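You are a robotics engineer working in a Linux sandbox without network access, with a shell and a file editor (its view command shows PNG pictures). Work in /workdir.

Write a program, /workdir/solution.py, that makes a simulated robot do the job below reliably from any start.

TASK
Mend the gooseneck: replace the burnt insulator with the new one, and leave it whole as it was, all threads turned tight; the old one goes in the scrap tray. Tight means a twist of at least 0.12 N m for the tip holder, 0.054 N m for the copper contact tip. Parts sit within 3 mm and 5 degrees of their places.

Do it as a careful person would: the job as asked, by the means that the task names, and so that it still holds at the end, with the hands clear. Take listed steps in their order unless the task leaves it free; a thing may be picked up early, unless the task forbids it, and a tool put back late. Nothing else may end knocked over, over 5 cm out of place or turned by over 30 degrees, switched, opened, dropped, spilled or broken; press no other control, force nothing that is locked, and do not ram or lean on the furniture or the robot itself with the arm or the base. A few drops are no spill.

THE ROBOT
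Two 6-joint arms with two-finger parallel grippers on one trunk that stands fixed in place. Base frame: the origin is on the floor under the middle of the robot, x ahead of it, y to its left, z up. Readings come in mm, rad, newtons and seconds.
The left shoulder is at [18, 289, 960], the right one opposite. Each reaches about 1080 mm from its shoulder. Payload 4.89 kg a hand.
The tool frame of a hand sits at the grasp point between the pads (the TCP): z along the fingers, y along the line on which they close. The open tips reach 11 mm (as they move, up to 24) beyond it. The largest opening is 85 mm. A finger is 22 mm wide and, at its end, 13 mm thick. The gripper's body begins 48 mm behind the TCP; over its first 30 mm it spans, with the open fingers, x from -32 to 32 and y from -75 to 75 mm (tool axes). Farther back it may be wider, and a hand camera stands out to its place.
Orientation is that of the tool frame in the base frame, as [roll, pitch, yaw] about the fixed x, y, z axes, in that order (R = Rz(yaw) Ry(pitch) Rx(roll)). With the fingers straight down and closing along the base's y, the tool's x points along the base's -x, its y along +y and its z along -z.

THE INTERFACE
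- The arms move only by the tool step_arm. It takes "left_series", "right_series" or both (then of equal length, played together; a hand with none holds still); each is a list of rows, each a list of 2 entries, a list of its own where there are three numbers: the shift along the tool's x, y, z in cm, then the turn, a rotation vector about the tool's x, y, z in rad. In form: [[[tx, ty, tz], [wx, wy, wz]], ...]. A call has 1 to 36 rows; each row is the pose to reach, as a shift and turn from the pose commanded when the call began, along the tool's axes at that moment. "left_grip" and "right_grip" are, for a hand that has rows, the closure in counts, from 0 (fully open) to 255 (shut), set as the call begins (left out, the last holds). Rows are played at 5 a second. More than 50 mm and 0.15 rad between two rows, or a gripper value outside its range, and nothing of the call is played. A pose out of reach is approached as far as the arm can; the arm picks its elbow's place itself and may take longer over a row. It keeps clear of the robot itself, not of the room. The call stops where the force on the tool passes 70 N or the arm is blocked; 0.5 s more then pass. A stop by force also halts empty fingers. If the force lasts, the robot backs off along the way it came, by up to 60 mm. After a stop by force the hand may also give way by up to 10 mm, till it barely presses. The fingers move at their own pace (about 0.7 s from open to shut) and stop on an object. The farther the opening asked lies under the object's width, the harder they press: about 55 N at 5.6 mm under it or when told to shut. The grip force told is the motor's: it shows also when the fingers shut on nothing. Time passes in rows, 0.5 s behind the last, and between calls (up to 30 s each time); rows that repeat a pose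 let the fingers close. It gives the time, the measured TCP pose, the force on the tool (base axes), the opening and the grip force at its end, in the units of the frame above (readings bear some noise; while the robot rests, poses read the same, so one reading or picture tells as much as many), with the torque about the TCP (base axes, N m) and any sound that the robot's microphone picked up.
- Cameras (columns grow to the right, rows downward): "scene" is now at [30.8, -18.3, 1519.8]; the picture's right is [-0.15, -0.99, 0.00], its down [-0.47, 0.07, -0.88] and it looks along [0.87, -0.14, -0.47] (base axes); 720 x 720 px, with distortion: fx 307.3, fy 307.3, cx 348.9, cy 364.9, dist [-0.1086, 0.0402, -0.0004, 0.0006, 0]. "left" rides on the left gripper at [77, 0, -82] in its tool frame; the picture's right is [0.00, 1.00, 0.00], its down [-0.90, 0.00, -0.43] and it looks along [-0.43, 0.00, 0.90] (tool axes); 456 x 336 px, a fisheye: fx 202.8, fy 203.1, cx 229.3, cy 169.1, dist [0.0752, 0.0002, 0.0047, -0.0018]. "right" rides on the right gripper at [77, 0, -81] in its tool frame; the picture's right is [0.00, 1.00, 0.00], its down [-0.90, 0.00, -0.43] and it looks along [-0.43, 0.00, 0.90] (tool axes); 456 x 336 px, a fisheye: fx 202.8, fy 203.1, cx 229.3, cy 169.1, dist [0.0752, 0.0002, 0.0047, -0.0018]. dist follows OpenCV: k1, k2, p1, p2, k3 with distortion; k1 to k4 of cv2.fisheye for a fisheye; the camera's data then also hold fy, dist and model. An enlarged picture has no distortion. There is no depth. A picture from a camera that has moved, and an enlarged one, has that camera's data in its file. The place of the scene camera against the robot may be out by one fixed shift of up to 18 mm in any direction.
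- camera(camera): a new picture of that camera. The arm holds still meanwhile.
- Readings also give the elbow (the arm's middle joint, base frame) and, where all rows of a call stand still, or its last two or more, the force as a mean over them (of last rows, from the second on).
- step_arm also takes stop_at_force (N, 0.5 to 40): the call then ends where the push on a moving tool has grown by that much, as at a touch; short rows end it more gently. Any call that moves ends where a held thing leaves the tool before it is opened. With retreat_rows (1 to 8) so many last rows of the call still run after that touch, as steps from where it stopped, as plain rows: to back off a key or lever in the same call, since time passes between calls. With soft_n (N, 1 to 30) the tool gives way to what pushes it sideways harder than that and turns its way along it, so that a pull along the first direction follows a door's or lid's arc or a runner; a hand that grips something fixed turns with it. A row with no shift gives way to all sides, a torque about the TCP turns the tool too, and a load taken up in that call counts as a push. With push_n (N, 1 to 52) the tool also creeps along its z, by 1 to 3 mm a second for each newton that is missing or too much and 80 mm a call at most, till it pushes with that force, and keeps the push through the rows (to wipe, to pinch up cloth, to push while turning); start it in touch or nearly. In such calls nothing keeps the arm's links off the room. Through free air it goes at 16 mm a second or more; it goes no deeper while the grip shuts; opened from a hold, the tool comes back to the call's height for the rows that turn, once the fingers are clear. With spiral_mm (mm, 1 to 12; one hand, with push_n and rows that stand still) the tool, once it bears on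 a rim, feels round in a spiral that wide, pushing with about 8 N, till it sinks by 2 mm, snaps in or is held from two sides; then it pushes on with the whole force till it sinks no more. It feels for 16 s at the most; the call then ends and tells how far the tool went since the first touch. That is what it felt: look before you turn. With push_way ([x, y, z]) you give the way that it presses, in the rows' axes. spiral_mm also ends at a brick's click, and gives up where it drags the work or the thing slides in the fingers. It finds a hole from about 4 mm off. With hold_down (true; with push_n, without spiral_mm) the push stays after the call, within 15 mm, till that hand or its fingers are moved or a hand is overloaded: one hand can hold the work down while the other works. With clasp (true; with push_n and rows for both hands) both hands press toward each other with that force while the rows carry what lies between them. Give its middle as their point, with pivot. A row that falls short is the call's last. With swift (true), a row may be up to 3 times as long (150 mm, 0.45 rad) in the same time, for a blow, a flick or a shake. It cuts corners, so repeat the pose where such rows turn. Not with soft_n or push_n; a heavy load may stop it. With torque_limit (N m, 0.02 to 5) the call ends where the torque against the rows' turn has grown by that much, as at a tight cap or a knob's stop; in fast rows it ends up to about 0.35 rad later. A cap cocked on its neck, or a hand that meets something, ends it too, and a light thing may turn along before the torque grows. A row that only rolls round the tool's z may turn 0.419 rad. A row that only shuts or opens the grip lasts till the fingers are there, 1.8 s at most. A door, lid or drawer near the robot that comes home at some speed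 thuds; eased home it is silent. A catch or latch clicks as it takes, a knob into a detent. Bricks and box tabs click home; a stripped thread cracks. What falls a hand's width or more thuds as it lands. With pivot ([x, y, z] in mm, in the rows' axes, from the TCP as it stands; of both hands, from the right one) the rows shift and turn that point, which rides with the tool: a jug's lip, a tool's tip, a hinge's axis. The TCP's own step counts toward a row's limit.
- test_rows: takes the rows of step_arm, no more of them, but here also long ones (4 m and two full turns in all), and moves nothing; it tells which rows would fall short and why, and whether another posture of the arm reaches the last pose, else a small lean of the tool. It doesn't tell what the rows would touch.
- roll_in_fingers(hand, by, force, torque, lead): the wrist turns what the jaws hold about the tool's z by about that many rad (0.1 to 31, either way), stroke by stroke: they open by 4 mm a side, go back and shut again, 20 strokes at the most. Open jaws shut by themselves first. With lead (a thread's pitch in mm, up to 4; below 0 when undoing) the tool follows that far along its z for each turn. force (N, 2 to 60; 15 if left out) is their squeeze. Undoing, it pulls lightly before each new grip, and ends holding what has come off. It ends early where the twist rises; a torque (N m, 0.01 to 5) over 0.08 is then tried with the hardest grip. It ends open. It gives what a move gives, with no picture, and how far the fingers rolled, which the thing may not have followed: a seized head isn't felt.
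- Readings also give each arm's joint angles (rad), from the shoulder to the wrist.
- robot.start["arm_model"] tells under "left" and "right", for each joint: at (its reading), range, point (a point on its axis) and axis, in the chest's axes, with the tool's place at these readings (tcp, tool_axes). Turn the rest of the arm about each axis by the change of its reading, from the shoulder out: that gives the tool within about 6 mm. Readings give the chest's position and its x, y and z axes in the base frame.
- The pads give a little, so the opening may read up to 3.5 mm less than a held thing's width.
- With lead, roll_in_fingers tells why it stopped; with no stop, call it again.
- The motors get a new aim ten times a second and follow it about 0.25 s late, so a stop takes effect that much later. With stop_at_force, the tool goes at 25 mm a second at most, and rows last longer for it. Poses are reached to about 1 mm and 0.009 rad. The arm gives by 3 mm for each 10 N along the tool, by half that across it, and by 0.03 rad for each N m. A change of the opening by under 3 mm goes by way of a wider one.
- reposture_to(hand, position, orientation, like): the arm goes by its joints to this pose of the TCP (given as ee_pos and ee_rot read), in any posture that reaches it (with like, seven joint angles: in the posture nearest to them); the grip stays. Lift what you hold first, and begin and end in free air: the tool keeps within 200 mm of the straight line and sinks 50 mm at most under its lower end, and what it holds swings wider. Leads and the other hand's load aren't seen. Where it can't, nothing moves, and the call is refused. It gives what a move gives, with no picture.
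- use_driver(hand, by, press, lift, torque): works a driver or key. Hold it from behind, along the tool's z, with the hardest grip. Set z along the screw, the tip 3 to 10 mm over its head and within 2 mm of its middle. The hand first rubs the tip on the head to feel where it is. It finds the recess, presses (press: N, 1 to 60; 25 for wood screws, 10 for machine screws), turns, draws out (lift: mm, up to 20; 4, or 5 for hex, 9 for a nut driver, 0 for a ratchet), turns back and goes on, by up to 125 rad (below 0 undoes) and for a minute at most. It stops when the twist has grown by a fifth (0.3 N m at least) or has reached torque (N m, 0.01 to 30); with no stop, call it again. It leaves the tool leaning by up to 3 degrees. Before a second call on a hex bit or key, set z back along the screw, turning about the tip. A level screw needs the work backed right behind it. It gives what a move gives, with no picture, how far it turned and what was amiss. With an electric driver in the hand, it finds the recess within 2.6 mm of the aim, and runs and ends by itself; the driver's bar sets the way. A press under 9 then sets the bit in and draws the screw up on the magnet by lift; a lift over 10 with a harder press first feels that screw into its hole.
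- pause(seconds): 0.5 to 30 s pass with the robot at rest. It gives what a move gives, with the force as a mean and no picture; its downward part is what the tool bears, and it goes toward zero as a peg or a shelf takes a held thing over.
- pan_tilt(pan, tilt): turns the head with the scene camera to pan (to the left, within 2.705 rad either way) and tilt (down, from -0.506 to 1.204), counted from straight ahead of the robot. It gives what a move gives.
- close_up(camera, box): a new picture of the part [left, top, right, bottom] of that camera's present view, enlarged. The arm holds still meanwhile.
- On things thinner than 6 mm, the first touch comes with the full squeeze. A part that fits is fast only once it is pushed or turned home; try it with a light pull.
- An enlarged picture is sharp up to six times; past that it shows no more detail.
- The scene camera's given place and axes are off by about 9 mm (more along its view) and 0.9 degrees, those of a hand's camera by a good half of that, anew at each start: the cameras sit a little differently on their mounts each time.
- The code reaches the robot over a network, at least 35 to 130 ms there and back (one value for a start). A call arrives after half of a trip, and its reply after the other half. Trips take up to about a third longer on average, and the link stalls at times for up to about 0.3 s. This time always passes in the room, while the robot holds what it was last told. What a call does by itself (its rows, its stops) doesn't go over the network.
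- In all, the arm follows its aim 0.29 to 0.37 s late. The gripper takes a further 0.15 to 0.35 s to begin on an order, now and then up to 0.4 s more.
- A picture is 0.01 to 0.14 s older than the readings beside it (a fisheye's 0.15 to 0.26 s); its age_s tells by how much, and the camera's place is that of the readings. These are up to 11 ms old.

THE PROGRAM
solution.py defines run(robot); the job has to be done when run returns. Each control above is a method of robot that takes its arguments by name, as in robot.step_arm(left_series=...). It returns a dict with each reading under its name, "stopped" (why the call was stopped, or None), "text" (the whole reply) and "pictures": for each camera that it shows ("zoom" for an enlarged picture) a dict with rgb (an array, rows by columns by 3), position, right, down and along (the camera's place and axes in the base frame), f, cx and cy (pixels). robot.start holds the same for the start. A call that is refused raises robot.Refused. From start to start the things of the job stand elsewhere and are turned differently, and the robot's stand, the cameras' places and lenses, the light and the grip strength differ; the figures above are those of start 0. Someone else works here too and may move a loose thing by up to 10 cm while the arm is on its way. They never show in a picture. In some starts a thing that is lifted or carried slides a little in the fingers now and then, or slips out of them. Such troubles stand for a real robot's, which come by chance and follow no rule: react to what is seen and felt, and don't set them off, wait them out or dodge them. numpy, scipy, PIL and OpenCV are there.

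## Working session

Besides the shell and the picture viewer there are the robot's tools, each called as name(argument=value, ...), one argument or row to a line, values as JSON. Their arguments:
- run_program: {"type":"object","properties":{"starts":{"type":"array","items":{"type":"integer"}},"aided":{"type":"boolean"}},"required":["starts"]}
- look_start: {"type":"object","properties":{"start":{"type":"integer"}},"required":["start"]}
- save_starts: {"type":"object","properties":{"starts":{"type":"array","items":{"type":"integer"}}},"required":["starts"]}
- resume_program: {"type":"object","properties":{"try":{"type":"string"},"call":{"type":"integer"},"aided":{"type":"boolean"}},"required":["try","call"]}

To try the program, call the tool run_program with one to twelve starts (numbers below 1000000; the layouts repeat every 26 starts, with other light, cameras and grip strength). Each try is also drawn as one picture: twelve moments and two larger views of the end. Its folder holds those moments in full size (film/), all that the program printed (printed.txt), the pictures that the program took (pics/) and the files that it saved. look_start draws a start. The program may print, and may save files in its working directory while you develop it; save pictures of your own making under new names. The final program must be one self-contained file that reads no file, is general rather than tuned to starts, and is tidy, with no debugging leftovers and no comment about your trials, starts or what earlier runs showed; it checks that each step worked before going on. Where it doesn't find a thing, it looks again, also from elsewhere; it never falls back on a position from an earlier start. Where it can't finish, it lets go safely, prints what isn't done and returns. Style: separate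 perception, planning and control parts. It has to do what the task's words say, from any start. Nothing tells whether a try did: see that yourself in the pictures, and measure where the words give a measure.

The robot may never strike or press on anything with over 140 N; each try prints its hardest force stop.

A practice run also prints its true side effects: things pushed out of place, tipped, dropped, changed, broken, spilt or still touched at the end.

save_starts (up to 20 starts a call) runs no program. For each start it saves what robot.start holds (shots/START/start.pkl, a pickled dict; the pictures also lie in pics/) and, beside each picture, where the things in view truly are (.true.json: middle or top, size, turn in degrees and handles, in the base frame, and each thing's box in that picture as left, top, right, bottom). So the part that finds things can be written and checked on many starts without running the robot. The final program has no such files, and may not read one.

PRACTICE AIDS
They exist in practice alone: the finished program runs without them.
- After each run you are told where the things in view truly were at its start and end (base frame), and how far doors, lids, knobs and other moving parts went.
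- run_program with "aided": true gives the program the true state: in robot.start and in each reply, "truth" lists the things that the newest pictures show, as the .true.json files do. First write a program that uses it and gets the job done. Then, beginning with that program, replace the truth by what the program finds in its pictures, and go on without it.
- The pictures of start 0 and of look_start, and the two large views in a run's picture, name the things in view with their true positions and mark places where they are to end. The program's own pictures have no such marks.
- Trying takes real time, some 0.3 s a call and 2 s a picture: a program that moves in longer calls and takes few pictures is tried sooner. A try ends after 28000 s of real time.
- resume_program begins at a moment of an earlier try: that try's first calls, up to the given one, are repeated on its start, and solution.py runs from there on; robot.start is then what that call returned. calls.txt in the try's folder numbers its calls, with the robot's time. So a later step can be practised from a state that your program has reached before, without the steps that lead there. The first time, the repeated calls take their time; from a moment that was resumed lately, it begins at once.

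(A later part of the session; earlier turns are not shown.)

```bash
cd /workdir/dev; cat src/3_perception*
```

```text
# ----------------------------------------------------------------------------
# Perception
# ----------------------------------------------------------------------------

SEEN = 0.4      # share of an outline that has to lie on edges for a thing to count as seen
SEAT_SPREAD = (4, 4, 8, 0.01, 0.01, 0.01)   # how far a camera may sit from where it is told


def told_frame(picture):
    return Pose(picture["position"], np.array([picture[key] for key in ("right", "down", "along")], float).T)


def tone(colours, wood):
    """Brightness, redness and blueness of colours against that of the bench."""
    ratio = np.log((colours + 4) / (wood + 4))
    return np.stack([ratio.mean(-1), ratio[..., 0] - ratio[..., 1], ratio[..., 2] - ratio[..., 1]], -1)


class Lens:
    """Maps points of a camera's frame to pixels, and pixels to rays."""

    def __init__(self, picture):
        self.size = np.array(picture["rgb"].shape[1::-1])
        self.focal = np.array([picture["f"], picture.get("fy", picture["f"])])
        self.centre = np.array([picture["cx"], picture["cy"]]) - 0.5
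        self.bend = [*picture["dist"][::-1], 1] if picture.get("model") == "fisheye" else None

    def _radius(self, angle):
        return np.tan(angle) if self.bend is None else angle * np.polyval(self.bend, angle ** 2)

    def project(self, local):
        aside = np.hypot(local[..., :1], local[..., 1:2]) + 1e-9
        angle = np.minimum(np.arctan2(aside, local[..., 2:]), 1.5)
        return local[..., :2] / aside * self._radius(angle) * self.focal + self.centre

    def ray(self, pixel):
        flat, angles = (pixel - self.centre) / self.focal, np.linspace(0, 1.5, 300)
        angle = np.interp(np.linalg.norm(flat), self._radius(angles), angles)
        return np.append(unit(flat) * math.sin(angle), math.cos(angle))


class Eye:
    """A hand camera, with what has been learnt of how it truly sits on the hand."""

    def __init__(self, picture, tool):
        self.lens, self.told = Lens(picture), tool.inverse() @ told_frame(picture)
        self.error = np.zeros(6)

    def corrected(self, told):
        return told @ Pose(self.error[:3], turn(self.error[3:]))

    def frame(self, tool):
        return self.corrected(tool @ self.told)

    def box_round(self, points, tool):
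        """The square of the wide picture that holds these points."""
        pixels = self.lens.project(self.frame(tool).to_local(points))
        low, high = pixels.min(0), pixels.max(0)
        half = np.clip((high - low).max() / 2 + 8, 38, self.lens.size.min() / 2)
        centre = np.clip((low + high) / 2, half, self.lens.size - half)
        return [int(value) for value in (*(centre - half), *(centre + half))]


class View:
    """One picture of a hand camera."""

    DIRECTIONS = 12

    def __init__(self, picture, eye, tool, opening):
        self.eye, self.tool, self.opening = eye, tool, opening
        self.lens, self.told = Lens(picture), told_frame(picture)
        self.rgb = cv2.GaussianBlur(np.float32(picture["rgb"]), (0, 0), 1.0)

    @property
    def camera(self):
        return self.eye.corrected(self.told)

    def project(self, points):
        return self.lens.project(self.camera.to_local(points))

    def grain(self, point):
        """The size of a pixel at a point, in mm."""
        return self.camera.to_local(point)[2] / self.lens.focal[0]

    def cell(self, pixels):
        whole = np.clip(np.rint(pixels), 0, self.lens.size - 1).astype(int)
        return whole[..., 1], whole[..., 0]

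    def colours(self, points):
        return self.rgb[self.cell(self.project(points))]

    def sees(self, points):
        """Which points are in the picture and not behind the hand."""
        pixels, eye = self.project(points), self.tool.to_local(self.camera.origin)
        boxes = finger_boxes(self.opening)
        way = (self.tool.to_local(points) - eye)[..., None, None, :] + 1e-9
        cuts = (np.concatenate([boxes, boxes * (1, -1, 1)]) - eye) / way
        enter, leave = cuts.min(-2).max(-1), cuts.max(-2).min(-1)
        hidden = ((enter < leave) & (enter > 0) & (enter < 0.97)).any(-1)
        framed = ((pixels > 1) & (pixels < self.lens.size - 2)).all(-1)
        return framed & ~hidden & (unit(self.camera.to_local(points))[..., 2] > 0.52)

    @cached_property
    def _nearest_edges(self):
        """For each direction and pixel, where the nearest sharp edge of that direction is."""
        light = cv2.GaussianBlur(self.rgb.mean(2), (0, 0), 4)[..., None] + 25
        dx, dy = (cv2.Sobel(self.rgb, cv2.CV_32F, *order, scale=1 / 8) / light for order in ((1, 0), (0, 1)))
        xx, yy, xy = (dx * dx).sum(2), (dy * dy).sum(2), (dx * dy).sum(2)
        strength = np.sqrt((xx + yy + np.hypot(xx - yy, 2 * xy)) / 2)
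        angle = np.arctan2(2 * xy, xx - yy) / 2
        (rows, cols), nx, ny = np.indices(strength.shape, np.float32), np.cos(angle), np.sin(angle)
        ahead, behind, far_ahead, far_behind = (
            cv2.remap(strength, cols + k * nx, rows + k * ny, cv2.INTER_LINEAR) for k in (1, -1, 3, -3))
        floor = max(0.016, 3 * np.percentile(strength, 25))
        sharp = (strength - (far_ahead + far_behind) / 2 > floor) | (strength > 6 * floor)
        ridge = sharp & (strength > ahead) & (strength >= behind)
        offset = (ahead - behind) / (2 * (2 * strength - ahead - behind) + 1e-9)
        exact = np.dstack([cols + offset * nx, rows + offset * ny])
        nearest = np.full((self.DIRECTIONS, *exact.shape), -1e4, np.float32)
        for k in range(self.DIRECTIONS):
            edge = ridge & (abs(np.sin(angle - k * math.pi / self.DIRECTIONS)) < 0.33)
            if edge.any():
                labels = cv2.distanceTransformWithLabels(np.uint8(~edge), cv2.DIST_L2, 3,
                                                         labelType=cv2.DIST_LABEL_PIXEL)[1]
                nearest[k] = exact[edge][labels - 1]
        return nearest

    def to_edges(self, pixels, normals):
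        """The steps from pixels to the nearest edges that face like `normals`."""
        direction = np.rint(np.arctan2(normals[:, 1], normals[:, 0]) * self.DIRECTIONS / math.pi).astype(int)
        return self._nearest_edges[(direction % self.DIRECTIONS, *self.cell(pixels))] - pixels

    def outline(self, shape, pose):
        """The shape's own points on the edges that show, with their pixels and normals."""
        points, tangents = shape.edges(pose.to_local(self.camera.origin))
        shown = self.sees(pose.to_world(points))
        points, tangents = points[shown], tangents[shown]
        pixels = self.project(pose.to_world(points))
        along = self.project(pose.to_world(points + 0.01 * tangents)) - pixels
        return points, pixels, unit(along[:, ::-1] * (1, -1))

    def agreement(self, shape, pose, shifts=np.zeros((1, 3)), reach=0.0):
        """For each shift of the pose, the share of the outline that lies within reach of edges."""
        points, _, normals = self.outline(shape, pose)
        if len(points) < 20:
            return np.zeros(len(shifts))
        every, grain = len(points) * len(shifts) // 600_000 + 1, self.grain(pose.to_world(shape.middle))
        pixels = self.project(pose.to_world(points[::every]) + shifts[:, None])
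        gaps = (self.to_edges(pixels, normals[::every]) ** 2).sum(-1)
        return np.clip(1 - gaps / max(2.0, max(reach, 0.6) / grain) ** 2, 0, 1).mean(1)


def agreement(views, shape, pose, *scanned):
    return np.mean([view.agreement(shape, pose, *scanned) for view in views], 0)


def refine(views, shape, place, start, spread, expected=None):
    """Fit the numbers that `place` turns into the shape's pose, to the edges of the views."""
    numbers, spread = np.array(start, float), np.array(spread, float)
    expected = numbers.copy() if expected is None else expected
    for reach in (2.0, 1.4, 1.0, 0.8, 0.6, 0.6):
        pose, matrix, pull = place(numbers), np.eye(len(spread)), (expected - numbers) / spread
        for view, (points, pixels, normals) in [(view, view.outline(shape, pose)) for view in views]:
            moved = [view.project(place(numbers + nudge).to_world(points)) for nudge in np.diag(spread * 1e-3)]
            slopes = ((moved - pixels) * normals).sum(-1) * 1e3
            steps, grain = view.to_edges(pixels, normals), view.grain(place(numbers).to_world(shape.middle))
            weights = np.clip(1 - (steps ** 2).sum(1) / (reach * max(4.0, 1.3 / grain)) ** 2, 0, 1) ** 2
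            weights /= 25 * max(0.5, 0.3 / grain) ** 2      # neighbouring points err together
            matrix += slopes * weights @ slopes.T
            pull += slopes @ (weights * (steps * normals).sum(1))
        numbers += spread * np.linalg.solve(matrix, pull)
    place(numbers)
    return numbers


def adjust(views, shape, pose, spread, axes=np.eye(3)):
    """The pose, shifted along and turned about `axes` by about `spread`, to fit the edges."""
    def place(numbers):
        return pose.turned(axes @ numbers[3:], pose.to_world(shape.middle)).shifted(axes @ numbers[:3])
    return place(refine(views, shape, place, np.zeros(6), spread))


def scan(views, shape, guesses, shifts, reach):
    """The best fitting of all guessed poses under all shifts."""
    poses = [guess.spun(spin) for guess in guesses for spin in shape.spins]
    scores = np.array([agreement(views, shape, pose, shifts, reach) for pose in poses])
    pose, shift = np.unravel_index(scores.argmax(), scores.shape)
    return poses[pose].shifted(shifts[shift])


def blue_rays(view):
    """The directions in which a wide picture shows blue patches, the largest first."""
    shade = tone(view.rgb, np.median(view.rgb[view.rgb.max(2) > 20], 0))
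    _, _, stats, centres = cv2.connectedComponentsWithStats(np.uint8((shade[..., 1] < -0.3) & (shade[..., 2] > 0.1)))
    areas = stats[:, cv2.CC_STAT_AREA]
    return [view.camera.axes @ view.lens.ray(centres[k]) for k in np.argsort(-areas)[:5] if k and areas[k] > 150]


def blue_spots(view, others):
    """Places where the view and another one both show something blue."""
    for other in others:
        for first, second in itertools.product(blue_rays(view), blue_rays(other)):
            baseline = other.camera.origin - view.camera.origin
            depths = np.linalg.lstsq(np.c_[first, -second], baseline, rcond=None)[0]
            miss = np.linalg.norm(np.c_[first, -second] @ depths - baseline)
            if miss < 25 and 150 < depths[0] < 900:
                yield view.camera.origin + depths[0] * first


def find_neck(view, spot):
    """The rough pose of the neck whose blue foot is at this spot, if it is there."""
    middle = PLATE.middle + 15 * UP
    guesses = [Pose.upright(spot - turn(UP * yaw) @ middle, yaw) for yaw in np.arange(0, math.tau, 0.1)]
    pose = scan([view], WHOLE_NECK, guesses, lattice(span(30, 5), span(30, 5), span(20, 20)), 7)
    guesses = [pose.turned(UP * yaw, pose.to_world(middle)) for yaw in span(0.06, 0.03)]
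    pose = scan([view], WHOLE_NECK, guesses, lattice(span(10, 2), span(10, 2), span(15, 5)), 3)
    pose = adjust([view], WHOLE_NECK, pose, (5, 5, 10, 0.01, 0.01, 0.05))
    return Pose.upright(pose.origin, pose.yaw) if view.agreement(WHOLE_NECK, pose)[0] > SEEN * 0.75 else None


def calibrate(views, neck, neck_spread):
    """Learn how the views' camera sits, along with the neck's pose; None if they do not fit."""
    eye, marks = views[0].eye, WHOLE_NECK.skin[::20]
    expected, spread = np.r_[neck.origin, neck.yaw, np.zeros(6)], np.r_[neck_spread, SEAT_SPREAD]

    def place(numbers):
        eye.error = numbers[4:]
        return Pose.upright(numbers[:3], numbers[3])

    def apparent(view):
        shifts = lattice(span(24, 2), span(24, 2), span(16, 8)) @ view.camera.axes.T
        pose = scan([view], WHOLE_NECK, [neck], shifts, 3.5)
        return view.project(adjust([view], WHOLE_NECK, pose, (5, 5, 5, 0.02, 0.02, 0.02)).to_world(marks))

    def misfit(numbers):
        points = place(numbers).to_world(marks)
        errors = [(view.project(points) - pixels).ravel() / 4 for view, pixels in zip(views, seen)]
        return np.concatenate([*errors, (numbers - expected) / spread])

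    seen = [apparent(view) for view in views]
    numbers = least_squares(misfit, expected, x_scale=spread, loss="soft_l1").x
    for _ in range(2):
        numbers = refine(views, WHOLE_NECK, place, numbers, spread, expected)
    neck = place(numbers)
    return neck if agreement(views, WHOLE_NECK, neck)[0] > SEEN else None


class BenchMap:
    """The bench round the neck as from above, merged from wide pictures."""

    CELL = 4.0

    def __init__(self, views, neck):
        rows, cols = span(400, self.CELL), span(600, self.CELL)
        self.cells = (neck.origin + lattice(rows, cols, [0])).reshape(len(rows), len(cols), 3)
        round_neck, tones = apart(self.cells, neck.origin) < 220, []
        for view in views:
            colours, shown = view.colours(self.cells), view.sees(self.cells)
            if (shown & round_neck).sum() > 3000:
                shade = tone(colours, np.median(colours[shown & round_neck], 0))
                tones.append(np.ma.array(shade, mask=np.repeat(~shown[..., None], 3, 2)))
        merged = np.ma.median(np.ma.stack(tones), 0)
        self.bright, self.red, self.blue = np.moveaxis(np.float32(merged.filled(0)), 2, 0)
        self.known = ~np.ma.getmaskarray(merged)[..., 0]
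        edges = [Pose.upright(neck.origin, yaw) for yaw in span(0.4, 0.02)]
        edge = scan(views[:2], BENCH_EDGE, edges, lattice(np.arange(-390, -90, 2), [0], [0]), 8)
        self.inland = edge.to_local(self.cells)[..., 0]
        self.plain = (abs(self.red) < 0.2) & (abs(self.blue - self.red) < 0.22) & (self.bright > -0.5)
        free = cv2.medianBlur(np.uint8(self.plain & self.known & (self.inland > 0)), 3)
        self.elbow_room = cv2.distanceTransform(np.pad(free, 1), cv2.DIST_L2, 5)[1:-1, 1:-1] * self.CELL

    def index(self, points):
        whole = np.rint((points - self.cells[0, 0])[..., :2] / self.CELL).astype(int)
        return tuple(np.moveaxis(np.clip(whole, 0, np.array(self.known.shape) - 1), -1, 0))

    def _patch(self, mask, half, yaws, open_behind=False):
        """The pose of a rectangle that the mask fills, with plain bench round it; None if there is none."""
        side = span(np.hypot(*half) + 20, self.CELL)
        mask, best, pose = np.float32(mask & self.known & (self.inland > 0)), 0.25, None
        for yaw in yaws:
            local = (lattice(side, side, [0]) @ turn(UP * yaw)).reshape(len(side), -1, 3)
            beyond = (abs(local[..., :2]) - half).max(-1)
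            inside, rim = beyond < 0, (beyond > 4) & (beyond < 18) & ~(open_behind & (local[..., 0] > 0))
            filled, clear = (cv2.filter2D(image, -1, kernel / kernel.sum(), borderType=cv2.BORDER_CONSTANT)
                             for image, kernel in ((mask, inside), (self.plain * (1 - mask), rim)))
            score = filled * clear
            if score.max() > best:
                best, pose = score.max(), Pose.upright(self.cells.reshape(-1, 3)[score.argmax()], yaw)
        return pose

    def block(self):
        return self._patch((self.bright < -0.45) & (abs(self.red) < 0.3), BLOCK.half + 4, span(math.pi / 2, 0.1))

    def tray(self):
        return self._patch(self.red > 0.35, (75, 75), [0])

    def leaflet(self):
        pose = self._patch(self._white(), (16, 230), span(0.7, 0.02), open_behind=True)
        return pose and pose @ Pose((-16, 0, 0))

    def white_spot(self):
        return self._patch(self._white(), (14, 14), [0])

    def _white(self):
        return (self.blue - self.red > 0.08) & (self.bright > -0.1) & (self.red > -0.3)


def find_fixture(views, shape, guess, distance):
    """The pose of a flat thing on the bench within some distance of a guess, or None."""
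    side = span(distance, 4)
    pose = scan(views, shape, [guess.spun(yaw) for yaw in span(math.pi / 2, 0.06)], lattice(side, side, [0]), 6)
    pose = adjust(views, shape, pose, (3, 3, 0.2, 1e-4, 1e-4, 0.05))
    return pose if agreement(views, shape, pose)[0] > SEEN * 0.75 else None


def resting_poses(part, tilts):
    """The part at these tilts from upright, its middle over the origin and its lowest point level with it."""
    for tilt in tilts:
        headings = np.arange(0, math.tau, math.pi / 12 if math.sin(tilt) > 0.5 else math.pi / 4)
        for heading in headings if math.sin(tilt) > 0.01 else [0]:
            axes = turn(UP * heading) @ turn((0, tilt, 0))
            if not part.two_way or axes[2, 2] + 1e-3 * math.sin(heading + 0.01) > 0:
                middle, lowest = axes @ part.shape.middle, (part.shape.skin @ axes.T)[:, 2].min()
                yield Pose((-middle[0], -middle[1], -lowest), axes)


def candidates(views, part, ground, tilts):
    """Rough poses in which the part may rest on some of the ground points, the likeliest first."""
    ground, found = ground[views[0].sees(ground + UP * part.shape.radius)], []
    if len(ground) == 0:
        return []
    centre = ground.mean(0)
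    for rest in resting_poses(part, tilts):
        scores = agreement(views, part.shape, rest.shifted(centre), ground - centre, 2.5)
        for _ in range(2):
            found.append((scores.max(), rest.shifted(ground[scores.argmax()])))
            scores[apart(ground, ground[scores.argmax()]) < part.width] = 0
    return [pose for _, pose in sorted(found, key=lambda entry: -entry[0])]


def has_tint(view, part, pose, wood):
    """Whether the picture has the part's colour where the part would be."""
    points = pose.to_world(part.shape.middle + 0.8 * (part.shape.skin - part.shape.middle))
    points = points[view.sees(points)]
    if len(points) < 10:
        return False
    shade = tone(view.colours(points), wood)
    tint = (np.percentile(shade[:, 0], 70), *np.median(shade[:, 1:], 0))
    return bool(np.all(np.greater(tint, part.tint[0]) & np.less(tint, part.tint[1])))


def find_near(views, part, guess, distance):
    """The pose of a resting part within some distance of a guess, and how well it fits."""
    side, flat = span(distance, 0.8), abs(guess.axis[2]) > 0.999
    pose = scan(views, part.shape, [guess], lattice(side, side, [0]), 1.2)
    height, tilt = 3.0 if len(views) > 1 else 0.2, 1e-4 if flat else 0.1
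    for _ in range(1 if flat else 2):
        pose = adjust(views, part.shape, pose, (2, 2, height, tilt, tilt, 0.2))
    if not flat and abs(pose.axis[2]) > 0.995:
        level = turn(np.cross(pose.axis, UP * np.sign(pose.axis[2]))) @ pose.axes
        return find_near(views, part, Pose(pose.origin, level), 2)
    return pose, agreement(views, part.shape, pose)[0]


def best_fit(views, part, guesses):
    """The best pose that any of the first few guesses leads to, and how well it fits."""
    fits = [find_near(views, part, guess, 2.5) for guess in guesses[:6]]
    return max(fits, key=lambda fit: fit[1], default=(None, 0.0))


def find_on_axis(views, part, low, rise):
    """The part's pose when it sits up to `rise` above the pose `low`, and how well it fits there."""
    shifts, tilt = lattice(span(0.7, 0.7), span(0.7, 0.7), np.arange(-3, rise, 0.8)), part.shape.length / 1400
    guesses = [low.turned(vector, low.origin) for vector in lattice(span(tilt, 0.03), span(tilt, 0.03), [0])]
    pose = scan(views, part.shape, guesses, shifts, 1.0)
    pose = adjust(views, part.shape, pose, (0.4, 0.4, 2, tilt / 4, tilt / 4, 0.2))
    return pose, agreement(views, part.shape, pose)[0]


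def find_in_hand(view, part, hold):
    """The part's pose in the tool frame: `hold`, unless it is plainly seen to have slid or tipped."""
    shape, expected = part.shape, view.tool @ hold
    slides = np.arange(-min(shape.length, 35), shape.length / 4, 0.7)[:, None] * UP
    spread = (0.5, 0.5, 2, 0.01, 0.05, 0.2)
    kept = adjust([view], shape, scan([view], shape, [expected], np.zeros((1, 3)), 1.0), spread, view.tool.axes)
    slid = adjust([view], shape, scan([view], shape, [expected], slides, 1.0), spread, view.tool.axes)
    kept_fit, slid_fit = (view.agreement(shape, pose)[0] for pose in (kept, slid))
    pose = slid if slid_fit > kept_fit + 0.1 else kept
    moved = np.linalg.norm(pose.origin - expected.origin) > 2 or pose.axis @ expected.axis < math.cos(0.06)
    return view.tool.inverse() @ pose if moved and max(kept_fit, slid_fit) > SEEN else hold
```

```bash
cd /workdir/dev; cat src/4_planning*
```

```text
# ----------------------------------------------------------------------------
# Planning
# ----------------------------------------------------------------------------

HOVER = 45.0        # height over the bench at which the hand passes small things
WRIST_ROLL = 2.9    # how far the wrist may roll either way
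FLAT = math.pi / 3  # from one spanner flat to the next
LEANS = np.arange(-16, 10) * 0.07   # less far towards the camera, which would meet the bench


class Room:
    """What is known of the bench and of where each thing is."""

    def __init__(self):
        self.neck = self.map = self.leaflet = None
        self.fixtures = {}      # the poses of the block and the tray, by their shapes
        self.places = {}        # the poses of the parts

    def set_neck(self, neck):
        self.neck = neck
        self.places.update({part: self.seat(part) for part in (BURNT, *OVER_INSULATOR)})

    def seat(self, part, rise=0.0):
        return self.neck.shifted(UP * (part.seat + rise))

    def mouth(self, part):
        """Where the part's foot is when it just leaves the neck."""
        return self.neck.origin + UP * part.mouth

    def rise(self, part, pose):
        """How far above its seat the part is when in that pose."""
        return pose.origin[2] - self.seat(part).origin[2]

    def on_neck(self, part):
        pose = self.places.get(part)
        return (pose is not None and apart(pose.origin, self.neck.origin) < 6
                and -10 < self.rise(part, pose) < part.mouth - part.seat + 1)

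    def in_tray(self, part):
        middle = self.fixtures[TRAY].to_local(self.places[part].to_world(part.shape.middle))
        return TRAY.covers(middle, -10) and middle[2] < TRAY.height

    def grounded(self, points):
        """The points, dropped on to what is under them."""
        points = np.array(points, float)
        points[..., 2] = self.neck.origin[2]
        poses = {PLATE: self.neck, **self.fixtures}
        for shape, height in ((PLATE, PLATE_TOP), (BLOCK, BLOCK.height), (TRAY, TRAY_FLOOR)):
            if shape in poses:
                points[..., 2] += height * shape.covers(poses[shape].to_local(points))
        return points

    def dropped(self, part, pose):
        """The part's pose, lowered on to what is under it."""
        ground = self.grounded(pose.to_world(part.shape.middle))[2]
        return pose.shifted(UP * (ground - pose.to_world(part.shape.skin)[:, 2].min()))

    def other_parts(self, part):
        """Points on the surfaces of all parts that are off the neck, but this one."""
        skins = [pose.to_world(other.shape.skin) for other, pose in self.places.items()
                 if other is not part and not self.on_neck(other)]
        return np.concatenate([np.zeros((0, 3)), *skins])

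    def obstacles(self, without=None):
        """Points on the surfaces of everything that stands on the bench."""
        clouds = [self.neck.to_world(BARE_NECK)]
        clouds += [pose.to_world(shape.skin) for shape, pose in self.fixtures.items()]
        clouds += [pose.to_world(part.shape.skin) for part, pose in self.places.items() if part is not without]
        clouds += [self.leaflet.to_world(LEAFLET)] if self.leaflet else []
        return np.concatenate(clouds)

    def open_ground(self, part, points):
        """Those of the points, grounded, where the part could have come to rest."""
        points = self.grounded(points)
        possible = self.map.inland[self.map.index(points)] > -4
        if self.leaflet:
            behind, along, _ = self.leaflet.to_local(points).T
            possible &= (behind < 5) | (abs(along) > 230)
        return points[possible & (distances(points, self.other_parts(part)) > 4)]

    def free_spots(self, part):
        """Spots with room round them to stand the part on, those before and beside the neck first."""
        spots = self.open_ground(part, self.map.cells[::3, ::3][self.map.elbow_room[::3, ::3] > 40])
        for other, pose in self.places.items():
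            if other is not part:
                gap = 110 if NOZZLE in (part, other) or self.on_neck(other) else 65
                spots = spots[apart(spots, pose.to_world(other.shape.middle)) > gap]
        near_edge = np.maximum(0, 110 - self.map.inland[self.map.index(spots)])
        behind = np.maximum(0, spots[:, 0] - self.neck.origin[0])
        return spots[np.argsort(apart(spots, self.neck.origin) + 3 * near_edge + 3 * behind)]

    def search_spots(self, around):
        """Spots that cover the bench, each with a turn of the hand to look from; the nearest first."""
        spots = self.neck.origin + lattice(np.arange(-110, 260, 170), span(520, 170), [0])
        looks = [(spot, side) for spot in (self.grounded(around), *spots) for side in (0.0, 1.8, -1.8)]
        return sorted(looks, key=lambda look: apart(look[0], around) + 140 * abs(look[1]) + 100 * (look[1] < 0))


def distances(points, cloud):
    """The level distance from each point to the nearest point of a cloud."""
    return KDTree(cloud[:, :2]).query(points[:, :2])[0] if len(cloud) else np.full(len(points), np.inf)


def shortest_way(stops, is_open):
    """The stops that lead from the first one to the second by open legs; None if there are none."""
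    queue, reached = [(0.0, 0.0, 0, [])], set()
    while queue:
        _, cost, index, way = heapq.heappop(queue)
        if index in reached or way and not is_open(stops[way[-1]], stops[index]):
            continue
        if index == 1:
            return [stops[k] for k in (*way[1:], index)]
        reached.add(index)
        for k in set(range(len(stops))) - reached:
            further = cost + stops[index].effort(stops[k]) + 30
            heapq.heappush(queue, (further + stops[k].effort(stops[1]), further, k, [*way, index]))
    return None


@dataclass(frozen=True)
class Load:
    """A part in the fingers."""

    part: Part
    hold: Pose          # its pose in the tool frame
    square: bool        # whether it was taken standing, so that the fingers are clear of its foot

    @property
    def standing_lean(self):
        """The lean of the hand at which the part is upright."""
        return math.atan2(-self.hold.axis[0], -self.hold.axis[2])

    @property
    def resting_lean(self):
        """The lean at which it is put down: upright, or on its side if it is held upside down."""
        lean = self.standing_lean
        return lean if abs(lean) < 1.9 else lean - math.copysign(math.pi / 2, lean)

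    def standing(self, foot, yaw):
        return Stance.carrying(self.hold.origin, foot, yaw, self.standing_lean)

    def resting(self, spot, yaw):
        """The stance at which the part or a fingertip touches the ground at that spot."""
        stance = Stance.carrying(self.hold.to_world(self.part.shape.middle), spot, yaw, self.resting_lean)
        points = [*self.hold.to_world(self.part.shape.skin), (PAD, 0, FINGERTIP), (-PAD, 0, FINGERTIP)]
        return stance.shifted(UP * (spot[2] - stance.pose.to_world(points)[:, 2].min()))


@dataclass(frozen=True)
class Grasp:
    hover: Stance
    stance: Stance
    opening: float
    load: Load


def lift_over(part):
    """How far the hand rises from a part on the bench to be clear of it."""
    return max(HOVER, part.shape.length - part.grip + 14)


def gripping(part, pose, yaw, lean, ground):
    """The stance that takes a part in that pose, and the load that it makes."""
    standing = pose.axis[2] > 0.75
    corner = PAD * abs(math.sin(lean))
    point = pose.to_world(UP * (part.grip + corner)) if standing else pose.to_world(UP * part.waist) - 5 * UP
    point[2] = max(point[2], ground + corner + 1.2)
    stance = Stance.carrying(UP * FINGERTIP, point, yaw, lean)
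    return stance, Load(part, stance.pose.inverse() @ pose, pose.axis[2] > 0.995)


class Planner:
    """Chooses stances and routes for one arm."""

    TO_WRIST, WRIST_LINK, SIDE_STEP, WRIST_RADIUS, STRETCH = 242.0, 100.0, 134.0, 62.0, 814.0

    def __init__(self, room, shoulder):
        self.room, self.shoulder = room, shoulder
        self.inward = -math.copysign(1, shoulder[1])

    def ahead(self, point):
        """The heading of the arm when its wrist is over that point."""
        way = point - self.shoulder
        side_step = self.SIDE_STEP / max(apart(point, self.shoulder), self.SIDE_STEP)
        return math.atan2(way[1], way[0]) - self.inward * math.asin(side_step)

    def roll_left(self, stance, way):
        """How far the upright hand can still turn to the left (way 1) or to the right (way -1)."""
        return WRIST_ROLL - way * (stance.yaw - self.ahead(stance.position))

    def wrist_joints(self, stance):
        """The middles of the three wrist joints, or None if the stance is out of reach."""
        tool = stance.pose
        last = tool.origin - self.TO_WRIST * tool.axis
        heading = self.ahead(last)
        across = np.array([-math.sin(heading), math.cos(heading), 0])
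        link = unit(np.cross(tool.axis, across))
        middle = last - self.WRIST_LINK * link
        roll = stance.yaw - heading
        roll += wrapped(math.atan2(-link @ tool.axes[:, 1], -link @ tool.axes[:, 0]) - roll)
        planar = middle - self.inward * self.SIDE_STEP * across
        if np.linalg.norm(planar - self.shoulder) < self.STRETCH and abs(roll) < WRIST_ROLL + 0.08:
            return np.array([last, middle, planar])
        return None

    def clearance(self, stance, opening, cloud, load=None):
        """How far hand, wrist and load stay from the obstacles and the bench; negative out of reach."""
        joints, tool, bench = self.wrist_joints(stance), stance.pose, self.room.neck.origin[2]
        if joints is None:
            return -99.0
        boxes = np.concatenate([finger_boxes(opening), BODY_BOXES])
        padding = np.array([2.5, 3] + [6] * (len(boxes) - 2))
        local = tool.to_local(cloud)
        local[:, 1] = abs(local[:, 1])
        local = local[(abs(local + 80 * UP) < (140, 115, 160)).all(1), None]
        outside = np.maximum(0, np.maximum(boxes[:, 0] - local, local - boxes[:, 1]))
        lowest = tool.origin[2] + (boxes * tool.axes[2]).min(1).sum(1)
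        gaps = [(np.linalg.norm(outside, axis=2) - padding).min(initial=30), (lowest[1:] - padding[1:]).min() - bench,
                np.linalg.norm(cloud[::3, None] - joints, axis=2).min() - self.WRIST_RADIUS,
                joints[:, 2].min() - self.WRIST_RADIUS - bench]
        if load:
            shape, (x, y, z) = load.part.shape, (tool @ load.hold).to_local(cloud).T
            beside, beyond = np.hypot(x, y) - shape.radius, abs(z - shape.length / 2) - shape.length / 2
            gaps.append(np.hypot(np.maximum(0, beside), np.maximum(0, beyond)).min() - 0.5)
        return min(gaps)

    def passable(self, start, end, opening, cloud, margin):
        """Whether a short straight move of the hand keeps that margin."""
        shares = (0, 1, 0.5, 0.25, 0.75)
        return all(self.clearance(start.toward(end, share), opening, cloud) >= margin for share in shares)

    def yaws(self, point):
        """The yaws that the wrist allows over a point, the easiest first."""
        return self.ahead(point) + np.array(sorted(span(WRIST_ROLL, math.pi / 12), key=abs))

    def route(self, start, goal, opening, load):
        """The stops of a short way that keeps clear of everything known."""
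        if self.room.neck is None:
            return [goal]
        cloud = self.room.obstacles(load and load.part)
        ends = [(end, max(-6, self.clearance(end, opening, cloud, load))) for end in (start, goal)]

        def clear(stance, margin):
            wanted = min(margin, *(gap - 1 + 0.2 * stance.gap(end)[0] for end, gap in ends))
            return self.clearance(stance, opening, cloud, load) > wanted

        def open_leg(here, there, margin):
            shares = np.linspace(0, 1, int(here.effort(there) / 12) + 2)[1:]
            return all(clear(here.toward(there, share), margin) for share in (*shares[::4], *shares))

        if open_leg(start, goal, 22):
            return [goal]
        crossings = self.room.neck.origin + lattice((-220, -110, 0, 110), span(260, 130), (100, 170, 240, 320))
        halts = [end.shifted(UP * rise) for end in (start, goal) for rise in (15, 30, 60, 100, 140, 175, 210)]
        halts += [end.shifted(-back * end.pose.axis) for end in (start, goal) for back in (40, 90)]
        halts += [replace(end, position=crossing) for end in (start, goal) for crossing in crossings]
        for margin in (22, 12, 3):
            stops = [start, goal, *(halt for halt in halts if clear(halt, margin))]
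            way = shortest_way(stops, lambda here, there: open_leg(here, there, margin))
            if way:
                return way
        raise Trouble("there is no clear way for the arm")

    def lookout(self, point, distance, side=0.0, lean=0.0, size=20.0, opening=WIDE_OPEN):
        """A stance that aims the hand at a thing of that size with nothing in the camera's way, or None."""
        cloud = self.room.obstacles()
        screens, yaw = cloud[np.linalg.norm(cloud - point, axis=1) > size], self.ahead(point) + side
        attitudes = sorted(itertools.product(self.yaws(point), LEANS[abs(LEANS) < 0.7]),
                           key=lambda attitude: abs(attitude[0] - yaw) + 3 * abs(attitude[1] - lean))
        for attitude in attitudes:
            stance = Stance.carrying(UP * distance, point, *attitude)
            if self.clearance(stance, opening, cloud) > 10:
                sight = unit(stance.pose.to_world(CAMERA) - point)
                depth = np.maximum(0, (screens - point) @ sight)
                if np.linalg.norm(screens - point - depth[:, None] * sight, axis=1).min() > 9:
                    return stance
        return None

    def _grips(self, part, pose):
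        """Every (strain, stance, load) from which the part could be turned upright, or on the way to it."""
        middle = pose.to_world(part.shape.middle)
        ground = max(self.room.grounded(middle)[2], pose.to_world(part.shape.skin)[:, 2].min() - 4)
        flipped = pose @ Pose(2 * part.shape.middle, turn((math.pi, 0, 0)))
        yaws = self.yaws(middle)
        if abs(pose.axis[2]) < 0.995:
            yaws = math.atan2(pose.axis[1], pose.axis[0]) + math.pi * np.arange(-2, 3)
        for way_up, yaw, lean in itertools.product([pose, flipped] if part.two_way else [pose], yaws, LEANS):
            stance, load = gripping(part, way_up, yaw, lean, ground)
            upside_down = way_up.axis[2] < -0.75
            if LEANS[0] <= load.resting_lean <= LEANS[-1] + 0.05 and upside_down == (abs(load.standing_lean) > 1.9):
                strain = sum((angle / (0.6 if angle > 0 else 1.0)) ** 2 for angle in (lean, load.resting_lean))
                strain += 8 * abs(lean - part.lean) * load.square + 20 * upside_down
                yield strain + 0.1 * abs(yaw - self.ahead(middle)), stance, load

    def grasp(self, part, pose):
        """How to take a part that rests in that pose, or None."""
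        cloud, grips = self.room.obstacles(part), sorted(self._grips(part, pose), key=lambda grip: grip[0])
        for margin, play, straight_down in ((3, 18, True), (0, 12, True), (0, 12, False), (-2, 7, False)):
            for _, stance, load in grips:
                way = UP if straight_down else -stance.pose.axis
                hover = stance.shifted(way / way[2] * lift_over(part))
                if self.passable(stance, hover, part.width + play, cloud, margin):
                    return Grasp(hover, stance, part.width + play, load)
        return None

    def neck_grasp(self, part, pose):
        """How to take a part that sits on the neck, with the wrist ready to undo a thread."""
        yaw = self.ahead(pose.origin)
        if part.tight:
            yaw += (self.room.neck.yaw + part.flats - yaw + WRIST_ROLL) % FLAT - WRIST_ROLL
        stance, load = gripping(part, pose, yaw, part.lean, -math.inf)
        return Grasp(self.over_neck(load, yaw), stance, part.width + 12, load)

    def over_neck(self, load, yaw):
        """The stance at which both the load and, had they let go of it, the fingers are clear of the neck."""
        part = load.part
        rise = max(part.mouth - part.seat + 10, part.shape.length - part.grip + 5)
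        return load.standing(self.room.seat(part, rise).origin, yaw)

    def fitting_yaw(self, load):
        """The yaw at which the load, as it is held, can be fitted to the neck, or None."""
        part, neck = load.part, self.room.neck.origin
        if not load.square or part.tight and (abs(load.standing_lean) > 0.04 or abs(load.hold.origin[0]) > 2):
            return None
        cloud = self.room.obstacles(part)
        cloud = cloud[apart(cloud, neck) > 15]
        for yaw in [self.ahead(neck) + WRIST_ROLL - 0.1] if part.tight else self.yaws(neck):
            seated = load.standing(self.room.seat(part).origin, yaw)
            if self.passable(seated, self.over_neck(load, yaw), part.width + 12, cloud, 0):
                return yaw
        return None

    def setting_yaw(self, load, spot, margin=3.0):
        """The yaw at which the load can be put down on that spot, or None."""
        cloud, part = self.room.obstacles(load.part), load.part
        for yaw in self.yaws(spot):
            stance = load.resting(spot, yaw)
            if self.passable(stance, stance.shifted(UP * lift_over(part)), part.width + 14, cloud, margin):
                return yaw
        return None

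    def takes_easily(self, part, spot):
        """Whether a part that stood on that spot could be taken just as it is best held."""
        cloud = self.room.obstacles(part)
        stances = (gripping(part, Pose(spot), yaw, part.lean, spot[2])[0] for yaw in self.yaws(spot)[:13])
        return any(self.passable(stance, stance.shifted(UP * (lift_over(part) + 20)), part.width + 18, cloud, 12)
                   for stance in stances)

    def parking(self, load, taker):
        """A spot and a yaw to put the load down at, from where the planner `taker` can take it."""
        for spot in self.room.free_spots(load.part):
            if taker.takes_easily(load.part, spot):
                yaw = self.setting_yaw(load, spot)
                if yaw is not None:
                    return spot, yaw
        raise Trouble("there is no free spot on the bench")
```

```bash
cd /workdir/dev; cat src/5_control*
```

```text
# ----------------------------------------------------------------------------
# Control
# ----------------------------------------------------------------------------

class Link:
    """The robot and its latest readings."""

    def __init__(self, robot):
        self.robot, self.readings = robot, dict(robot.start)
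        self.at_rest = True

    def call(self, name, **arguments):
        try:
            reply = getattr(self.robot, name)(**arguments)
        except self.robot.Refused as refusal:
            raise Trouble(f"the robot refused: {refusal}") from refusal
        self.readings.update(reply)
        self.at_rest = name != "step_arm"
        return reply


class Arm:
    """One arm with its gripper and its camera."""

    STILL = (np.zeros(3), np.zeros(3))

    def __init__(self, link, side, room):
        self.link, self.side, self.load = link, side, None
        start = link.robot.start
        shoulder = start["chest position"] + np.dot(start["arm_model"][side]["point"][0], start["chest axes"])
        self.planner, self.eye = Planner(room, shoulder), Eye(start["pictures"][side], self.tool)
        self.rest = Stance(shoulder + (400, 0, 210), 0.0)
        self._resync()

    def read(self, name):
        return self.link.readings[f"{self.side}_{name}"]

    @property
    def tool(self):
        return Pose(self.read("ee_pos"), Rotation.from_euler("xyz", self.read("ee_rot")).as_matrix())

    @property
    def opening(self):
        return self.read("opening")

    @property
    def holding(self):
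        return self.opening > (0.7 * self.load.part.width if self.load else 3) and self.read("gripper_force") > 5

    @property
    def carried(self):
        """The pose of the load."""
        return self.tool @ self.load.hold

    def _resync(self):
        """Take the measured pose as the commanded one, as the robot does after a stop."""
        self.commanded, joints = self.tool, self.read("joint angles")
        x, y, z = self.commanded.axes.T
        roughly = self.planner.inward * (joints[0] - joints[6])
        yaw = roughly + wrapped(math.atan2(-y[0], y[1]) - roughly)
        self.aim = Stance(self.commanded.origin, yaw, math.atan2(-x[2], -z[2]))

    def _play(self, rows, end, expected_stop=None, **options):
        """Play rows that lead to the stance `end`; True if they ended early in the expected way."""
        series = [[(np.asarray(shift) / 10).tolist(), np.asarray(twist).tolist()] for shift, twist in rows]
        stop = self.link.call("step_arm", **{f"{self.side}_series": series}, **options)["stopped"]
        self.aim, self.commanded = end, end.pose
        if stop or "soft_n" in options or "push_n" in options:
            self._resync()
        if self.load and not self.holding:
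            raise Trouble("it slipped out of the fingers")
        if stop and (expected_stop is None or expected_stop not in stop):
            raise Trouble(stop)
        return bool(stop)

    def _follow(self, stances, **options):
        steps = [self.commanded.inverse() @ stance.pose for stance in stances]
        rows = [(step.origin, Rotation.from_matrix(step.axes).as_rotvec()) for step in steps]
        return self._play(rows, stances[-1], "as much as was asked", **options)

    def move(self, goal, pace=40.0, **options):
        """Go straight to a stance at `pace` mm a row, slowing at the end; True if a touch ended the move."""
        distance, angle = self.aim.gap(goal)
        longest = 1 / max(1, distance / pace, angle / 0.13)
        shares, step = [1.0], min(longest, 3 / max(3, distance))
        while shares[0] - step > 1e-6:
            shares.insert(0, shares[0] - step)
            step = min(longest, 2.2 * step)
        stances = [self.aim.toward(goal, share) for share in shares]
        return any(self._follow(stances[k:k + 22], **options) for k in range(0, len(stances), 22))

    def travel(self, goal, opening=None):
        """Go to a stance round everything that is known, the empty fingers at that opening."""
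        if opening is not None and not self.load and abs(opening - self.opening) > 3:
            self.set_fingers(opening)
        for stop in self.planner.route(self.aim, goal, self.opening, self.load):
            self.move(stop, 20 if self.load else 40)

    def settle(self, goal):
        """Take out the last error of position."""
        if self.aim.gap(goal)[1] > 0.01:
            self.move(goal, 6)
        for gain in (1, 0.7, 0.7, 0.7):
            error = self.tool.origin - goal.position
            if abs(error).max() < 0.6:
                return
            self._follow([self.aim.shifted(-gain * error)])

    def descend(self, goal):
        """Move down into a narrow place, making sure that nothing is met."""
        if self.move(goal, 6, stop_at_force=5):
            raise Trouble("the hand met something on its way down")
        self.settle(goal)

    def touch_down(self, stance, doubt):
        """Lower the hand until it feels the ground that is expected at that stance; False if it does not."""
        return (self.move(stance.shifted(UP * 4), 6, stop_at_force=3)
                or self.move(stance.shifted(-UP * doubt), 1.2, stop_at_force=2.5))

    def press(self, force):
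        """Push straight down with that force, feeling round for the way in."""
        way = (self.commanded.axes.T @ -UP).tolist()
        self._play([self.STILL] * 3, self.aim, "", push_n=force, spiral_mm=3, push_way=way)

    def roll(self, angle, rise=0.0, rate=0.41, **options):
        """Turn the upright hand to the left by that angle as it rises; True if a twist ended the move."""
        shares = np.linspace(0, 1, math.ceil(abs(angle) / rate) + 1)[1:]
        end = Stance(self.aim.position + UP * rise, self.aim.yaw + angle, self.aim.lean)
        return self._play([(-UP * rise * share, -UP * angle * share) for share in shares], end,
                          "the torque grew", **options)

    def twist(self):
        """The mean twist with which the hand turns to the right."""
        return np.mean([self.link.call("pause", seconds=0.5)[f"{self.side}_torque"][2] for _ in range(5)])

    def comes_free(self):
        """Pull lightly at the load; it is left raised a little if it follows."""
        start, height = self.aim, self.tool.origin[2]
        if not self.move(start.shifted(UP * 6), 1.5, stop_at_force=5) and self.tool.origin[2] > height + 4:
            return True
        self.move(start)
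        return False

    def set_fingers(self, opening):
        counts = int(np.clip(round((WIDE_OPEN - opening) * 3), 0, 255))
        self._follow([self.aim], **{f"{self.side}_grip": counts})

    def take_hold(self, load):
        part = load.part
        self.set_fingers(0 if part.entry else part.width - 7)
        if not self.holding or not 0.7 * part.width < self.opening < 1.17 * part.width + 1.5:
            raise Trouble("the fingers did not close on it")
        self.load = load

    def release(self, play=12.0):
        part, self.load = self.load.part, None
        self.set_fingers(part.width + play)

    def look(self, points=None):
        """A wide picture, or one enlarged round these points."""
        if not self.link.at_rest:
            self.link.call("pause", seconds=0.5)
        if points is None:
            picture = self.link.call("camera", camera=self.side)["pictures"][self.side]
        else:
            box = self.eye.box_round(points, self.tool)
            picture = self.link.call("close_up", camera=self.side, box=box)["pictures"]["zoom"]
        return View(picture, self.eye, self.tool, self.opening)

    def check_hold(self):
        """See whether the load has slid in the fingers, and allow for it."""
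        part, skin = self.load.part, self.carried.to_world(self.load.part.shape.skin)
        view = self.look(np.concatenate([skin, skin - UP * min(part.shape.length / 2, 30)]))
        self.load = replace(self.load, hold=find_in_hand(view, part, self.load.hold))


def surroundings(point, half):
    return point + lattice((-half, half), (-half, half), [0])


class Scout:
    """Moves the cameras about to keep the knowledge of the room true."""

    SURVEY_PLACES = ((600, -330, 1150), (620, -130, 1130), (560, 40, 1180), (560, -520, 1180), (450, -250, 1280))
    SIDES_AND_LEANS = ((0, 0.6), (1.6, 0.35), (2.6, -0.35), (0, 0.15), (-1.5, 0.35), (-2.6, -0.2))

    def __init__(self, room, right, left):
        self.room, self.right, self.left = room, right, left

    def use(self, arm):
        """Make way for an arm by sending the other one to rest."""
        other = self.left if arm is self.right else self.right
        if other.aim.gap(other.rest)[0] > 20:
            other.travel(other.rest)
        return arm

    def survey(self):
        """Find the neck, calibrate both cameras on it, and map the bench."""
        wide = self._find_neck(self.use(self.right))
        self._chart(wide)
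        views = self._views_of_neck(self.right, 165, self.SIDES_AND_LEANS, wide)
        self._calibrate(views, (10, 10, 15, 0.05))
        self._feel_neck_height()
        self._calibrate(views, (3, 3, 0.1, 0.02))
        views = self._views_of_neck(self.use(self.left), 230, ((0, 0.6), (1.2, 0.35), (-1.2, 0.35)), wide)
        self._calibrate(views, (1e-3, 1e-3, 1e-3, 1e-5))
        self._chart(wide)
        if len(self.room.fixtures) < 2:
            raise Trouble("the block or the scrap tray is not in sight")

    def _find_neck(self, arm):
        wide = []
        for place in self.SURVEY_PLACES:
            arm.travel(Stance(np.array(place, float), 0.0, 0.1), WIDE_OPEN)
            wide.append(arm.look())
            for spot in blue_spots(wide[-1], wide[:-1]):
                neck = find_neck(arm.look(surroundings(spot, 170)), spot)
                if neck:
                    self.room.set_neck(neck)
                    return wide
        raise Trouble("the neck is not in sight")

    def _chart(self, wide):
        room = self.room
        room.map = BenchMap(wide, room.neck)
        room.leaflet = room.map.leaflet()
        for shape, rough in ((BLOCK, room.map.block()), (TRAY, room.map.tray())):
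            if rough:
                room.fixtures[shape] = rough

    def _views_of_neck(self, arm, distance, sides_and_leans, wide):
        """Enlarged views of the neck from several sides; a wide view from each is added to `wide`."""
        views, neck = [], self.room.neck
        for side, lean in sides_and_leans:
            stance = arm.planner.lookout(neck.origin + 100 * UP, distance, side, lean, size=250)
            if stance:
                arm.travel(stance, WIDE_OPEN)
                views.append(arm.look(neck.to_world(WHOLE_NECK.skin)))
                wide.append(arm.look())
        return views

    def _calibrate(self, views, neck_spread):
        neck = calibrate(views, self.room.neck, neck_spread) if views else None
        if neck is None:
            raise Trouble("the neck's outline does not fit the pictures")
        self.room.set_neck(neck)

    def _feel_neck_height(self):
        """Touch the nozzle's top with shut fingers, as pictures tell its height least well."""
        arm, top = self.right, self.room.seat(NOZZLE, NOZZLE.shape.length).origin
        touching = Stance(top + FINGERTIP * UP, arm.planner.ahead(top))
        arm.travel(touching.shifted(UP * 10), 0)
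        if arm.touch_down(touching.shifted(UP * 3), 10):
            self.room.set_neck(self.room.neck.shifted(UP * (arm.tool.origin - touching.position)[2]))
        arm.move(touching.shifted(UP * 10))

    def find_fixture(self, arm, shape):
        """Look where the block or the tray is now."""
        guess = self.room.fixtures[shape]
        for distance, doubt, side in ((120, 40, 0.0), (250, 120, 0.0), (250, 120, 1.6)):
            stance = arm.planner.lookout(guess.origin, distance, side, size=90)
            if stance:
                arm.travel(stance)
                view = arm.look(surroundings(guess.origin, shape.half.max() + doubt))
                pose = find_fixture([view], shape, guess, doubt)
                if pose:
                    self.room.fixtures[shape] = pose
                    return pose
        raise Lost("the block or the scrap tray is not where it was")

    def see(self, arm, part, doubt):
        """Look from where the hand is, at a part that should be near its known place."""
        guess = self.room.places[part]
        skin = guess.to_world(part.shape.skin)
        view = arm.look(np.concatenate([skin + corner for corner in surroundings(0, doubt)]))
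        pose, fit = find_near([view], part, guess, doubt)
        if fit < SEEN * (1 if pose.axis[2] > 0.99 else 0.75):
            raise Trouble("it is not where it was")
        self.room.places[part] = pose
        return pose

    def see_on_neck(self, part, from_here=False):
        """Whether the part is on the neck, seen from up to three sides; notes how high it sits."""
        arm, seat, views = self.right, self.room.seat(part), []
        room_above = part.mouth - part.seat + 3
        skin = seat.to_world(part.shape.skin)
        for side in ([None] if from_here else []) + [0.0, 1.2, -1.2]:
            if side is not None:
                top = seat.origin + UP * part.shape.length
                stance = arm.planner.lookout(top, 75, side, 0.42, size=100, opening=50)
                if stance is None:
                    continue
                arm.travel(stance, 50)
            views.append(arm.look(np.concatenate([skin, skin + UP * min(room_above, 35)])))
            pose, fit = find_on_axis(views, part, seat, room_above)
            rise = self.room.rise(part, pose)
            seated = rise < 2 and pose.axis[2] > math.cos(0.07)
            if fit > SEEN + 0.05 and (seated or len(views) > 1):
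                self.room.places[part] = self.room.seat(part, 0.0 if seated else max(rise, 0.1))
                return True
        return False

    def search(self, part):
        """Look for a part, first where it was last known and then farther and from other sides."""
        room, arm = self.room, self.use(self.right)
        last = room.places.pop(part, None) or room.map.white_spot() or room.neck
        if apart(last.origin, room.neck.origin) < 50 and room.rise(part, last) > -10 and self.see_on_neck(part):
            return
        for spot, side in room.search_spots(last.origin):
            ground = room.open_ground(part, spot + lattice(span(104, 2), span(104, 2), [0]))
            stance = arm.planner.lookout(spot, 230, side, size=130) if len(ground) > 1000 else None
            if stance:
                arm.travel(stance, WIDE_OPEN)
                pose, fit = self._likeliest([arm.look(surroundings(spot, 125))], part, ground, (0, 90, 180))
                if fit > SEEN * 0.75 and self._confirm(part, pose.to_world(part.shape.middle)):
                    return
        raise Lost(f"the {part.name} is nowhere to be seen")

    def _likeliest(self, views, part, ground, tilts):
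        """The best pose for the part over these ground points that has its colour too, and how well it fits."""
        guesses = candidates(views, part, ground, np.radians(tilts))
        for view in views:
            bench = self.room.map.cells[self.room.map.elbow_room > 8]
            wood = view.colours(bench[view.sees(bench)] if view.sees(bench).sum() > 20 else ground)
            guesses = [pose for pose in guesses if has_tint(view, part, pose, np.median(wood, 0))]
        return best_fit(views, part, guesses)

    def _confirm(self, part, middle):
        """Take a close look from two sides at something that may be the part."""
        arm, views, size = self.right, [], part.shape.length / 2 + 20
        for side in (-0.9, 0.9):
            stance = arm.planner.lookout(middle, 80 + size, side, 0.15, size=size, opening=60)
            if stance:
                arm.travel(stance, 60)
                views.append(arm.look(surroundings(middle, size + 20)))
        if not views:
            return False
        ground = self.room.open_ground(part, middle + lattice(span(18, 2), span(18, 2), [0]))
        ground = np.concatenate([ground, ground + UP * 7, ground + UP * 14])
        pose, fit = self._likeliest(views, part, ground, (0, 20, 70, 90, 110, 180))
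        if fit > SEEN:
            self.room.places[part] = pose
        return fit > SEEN
```

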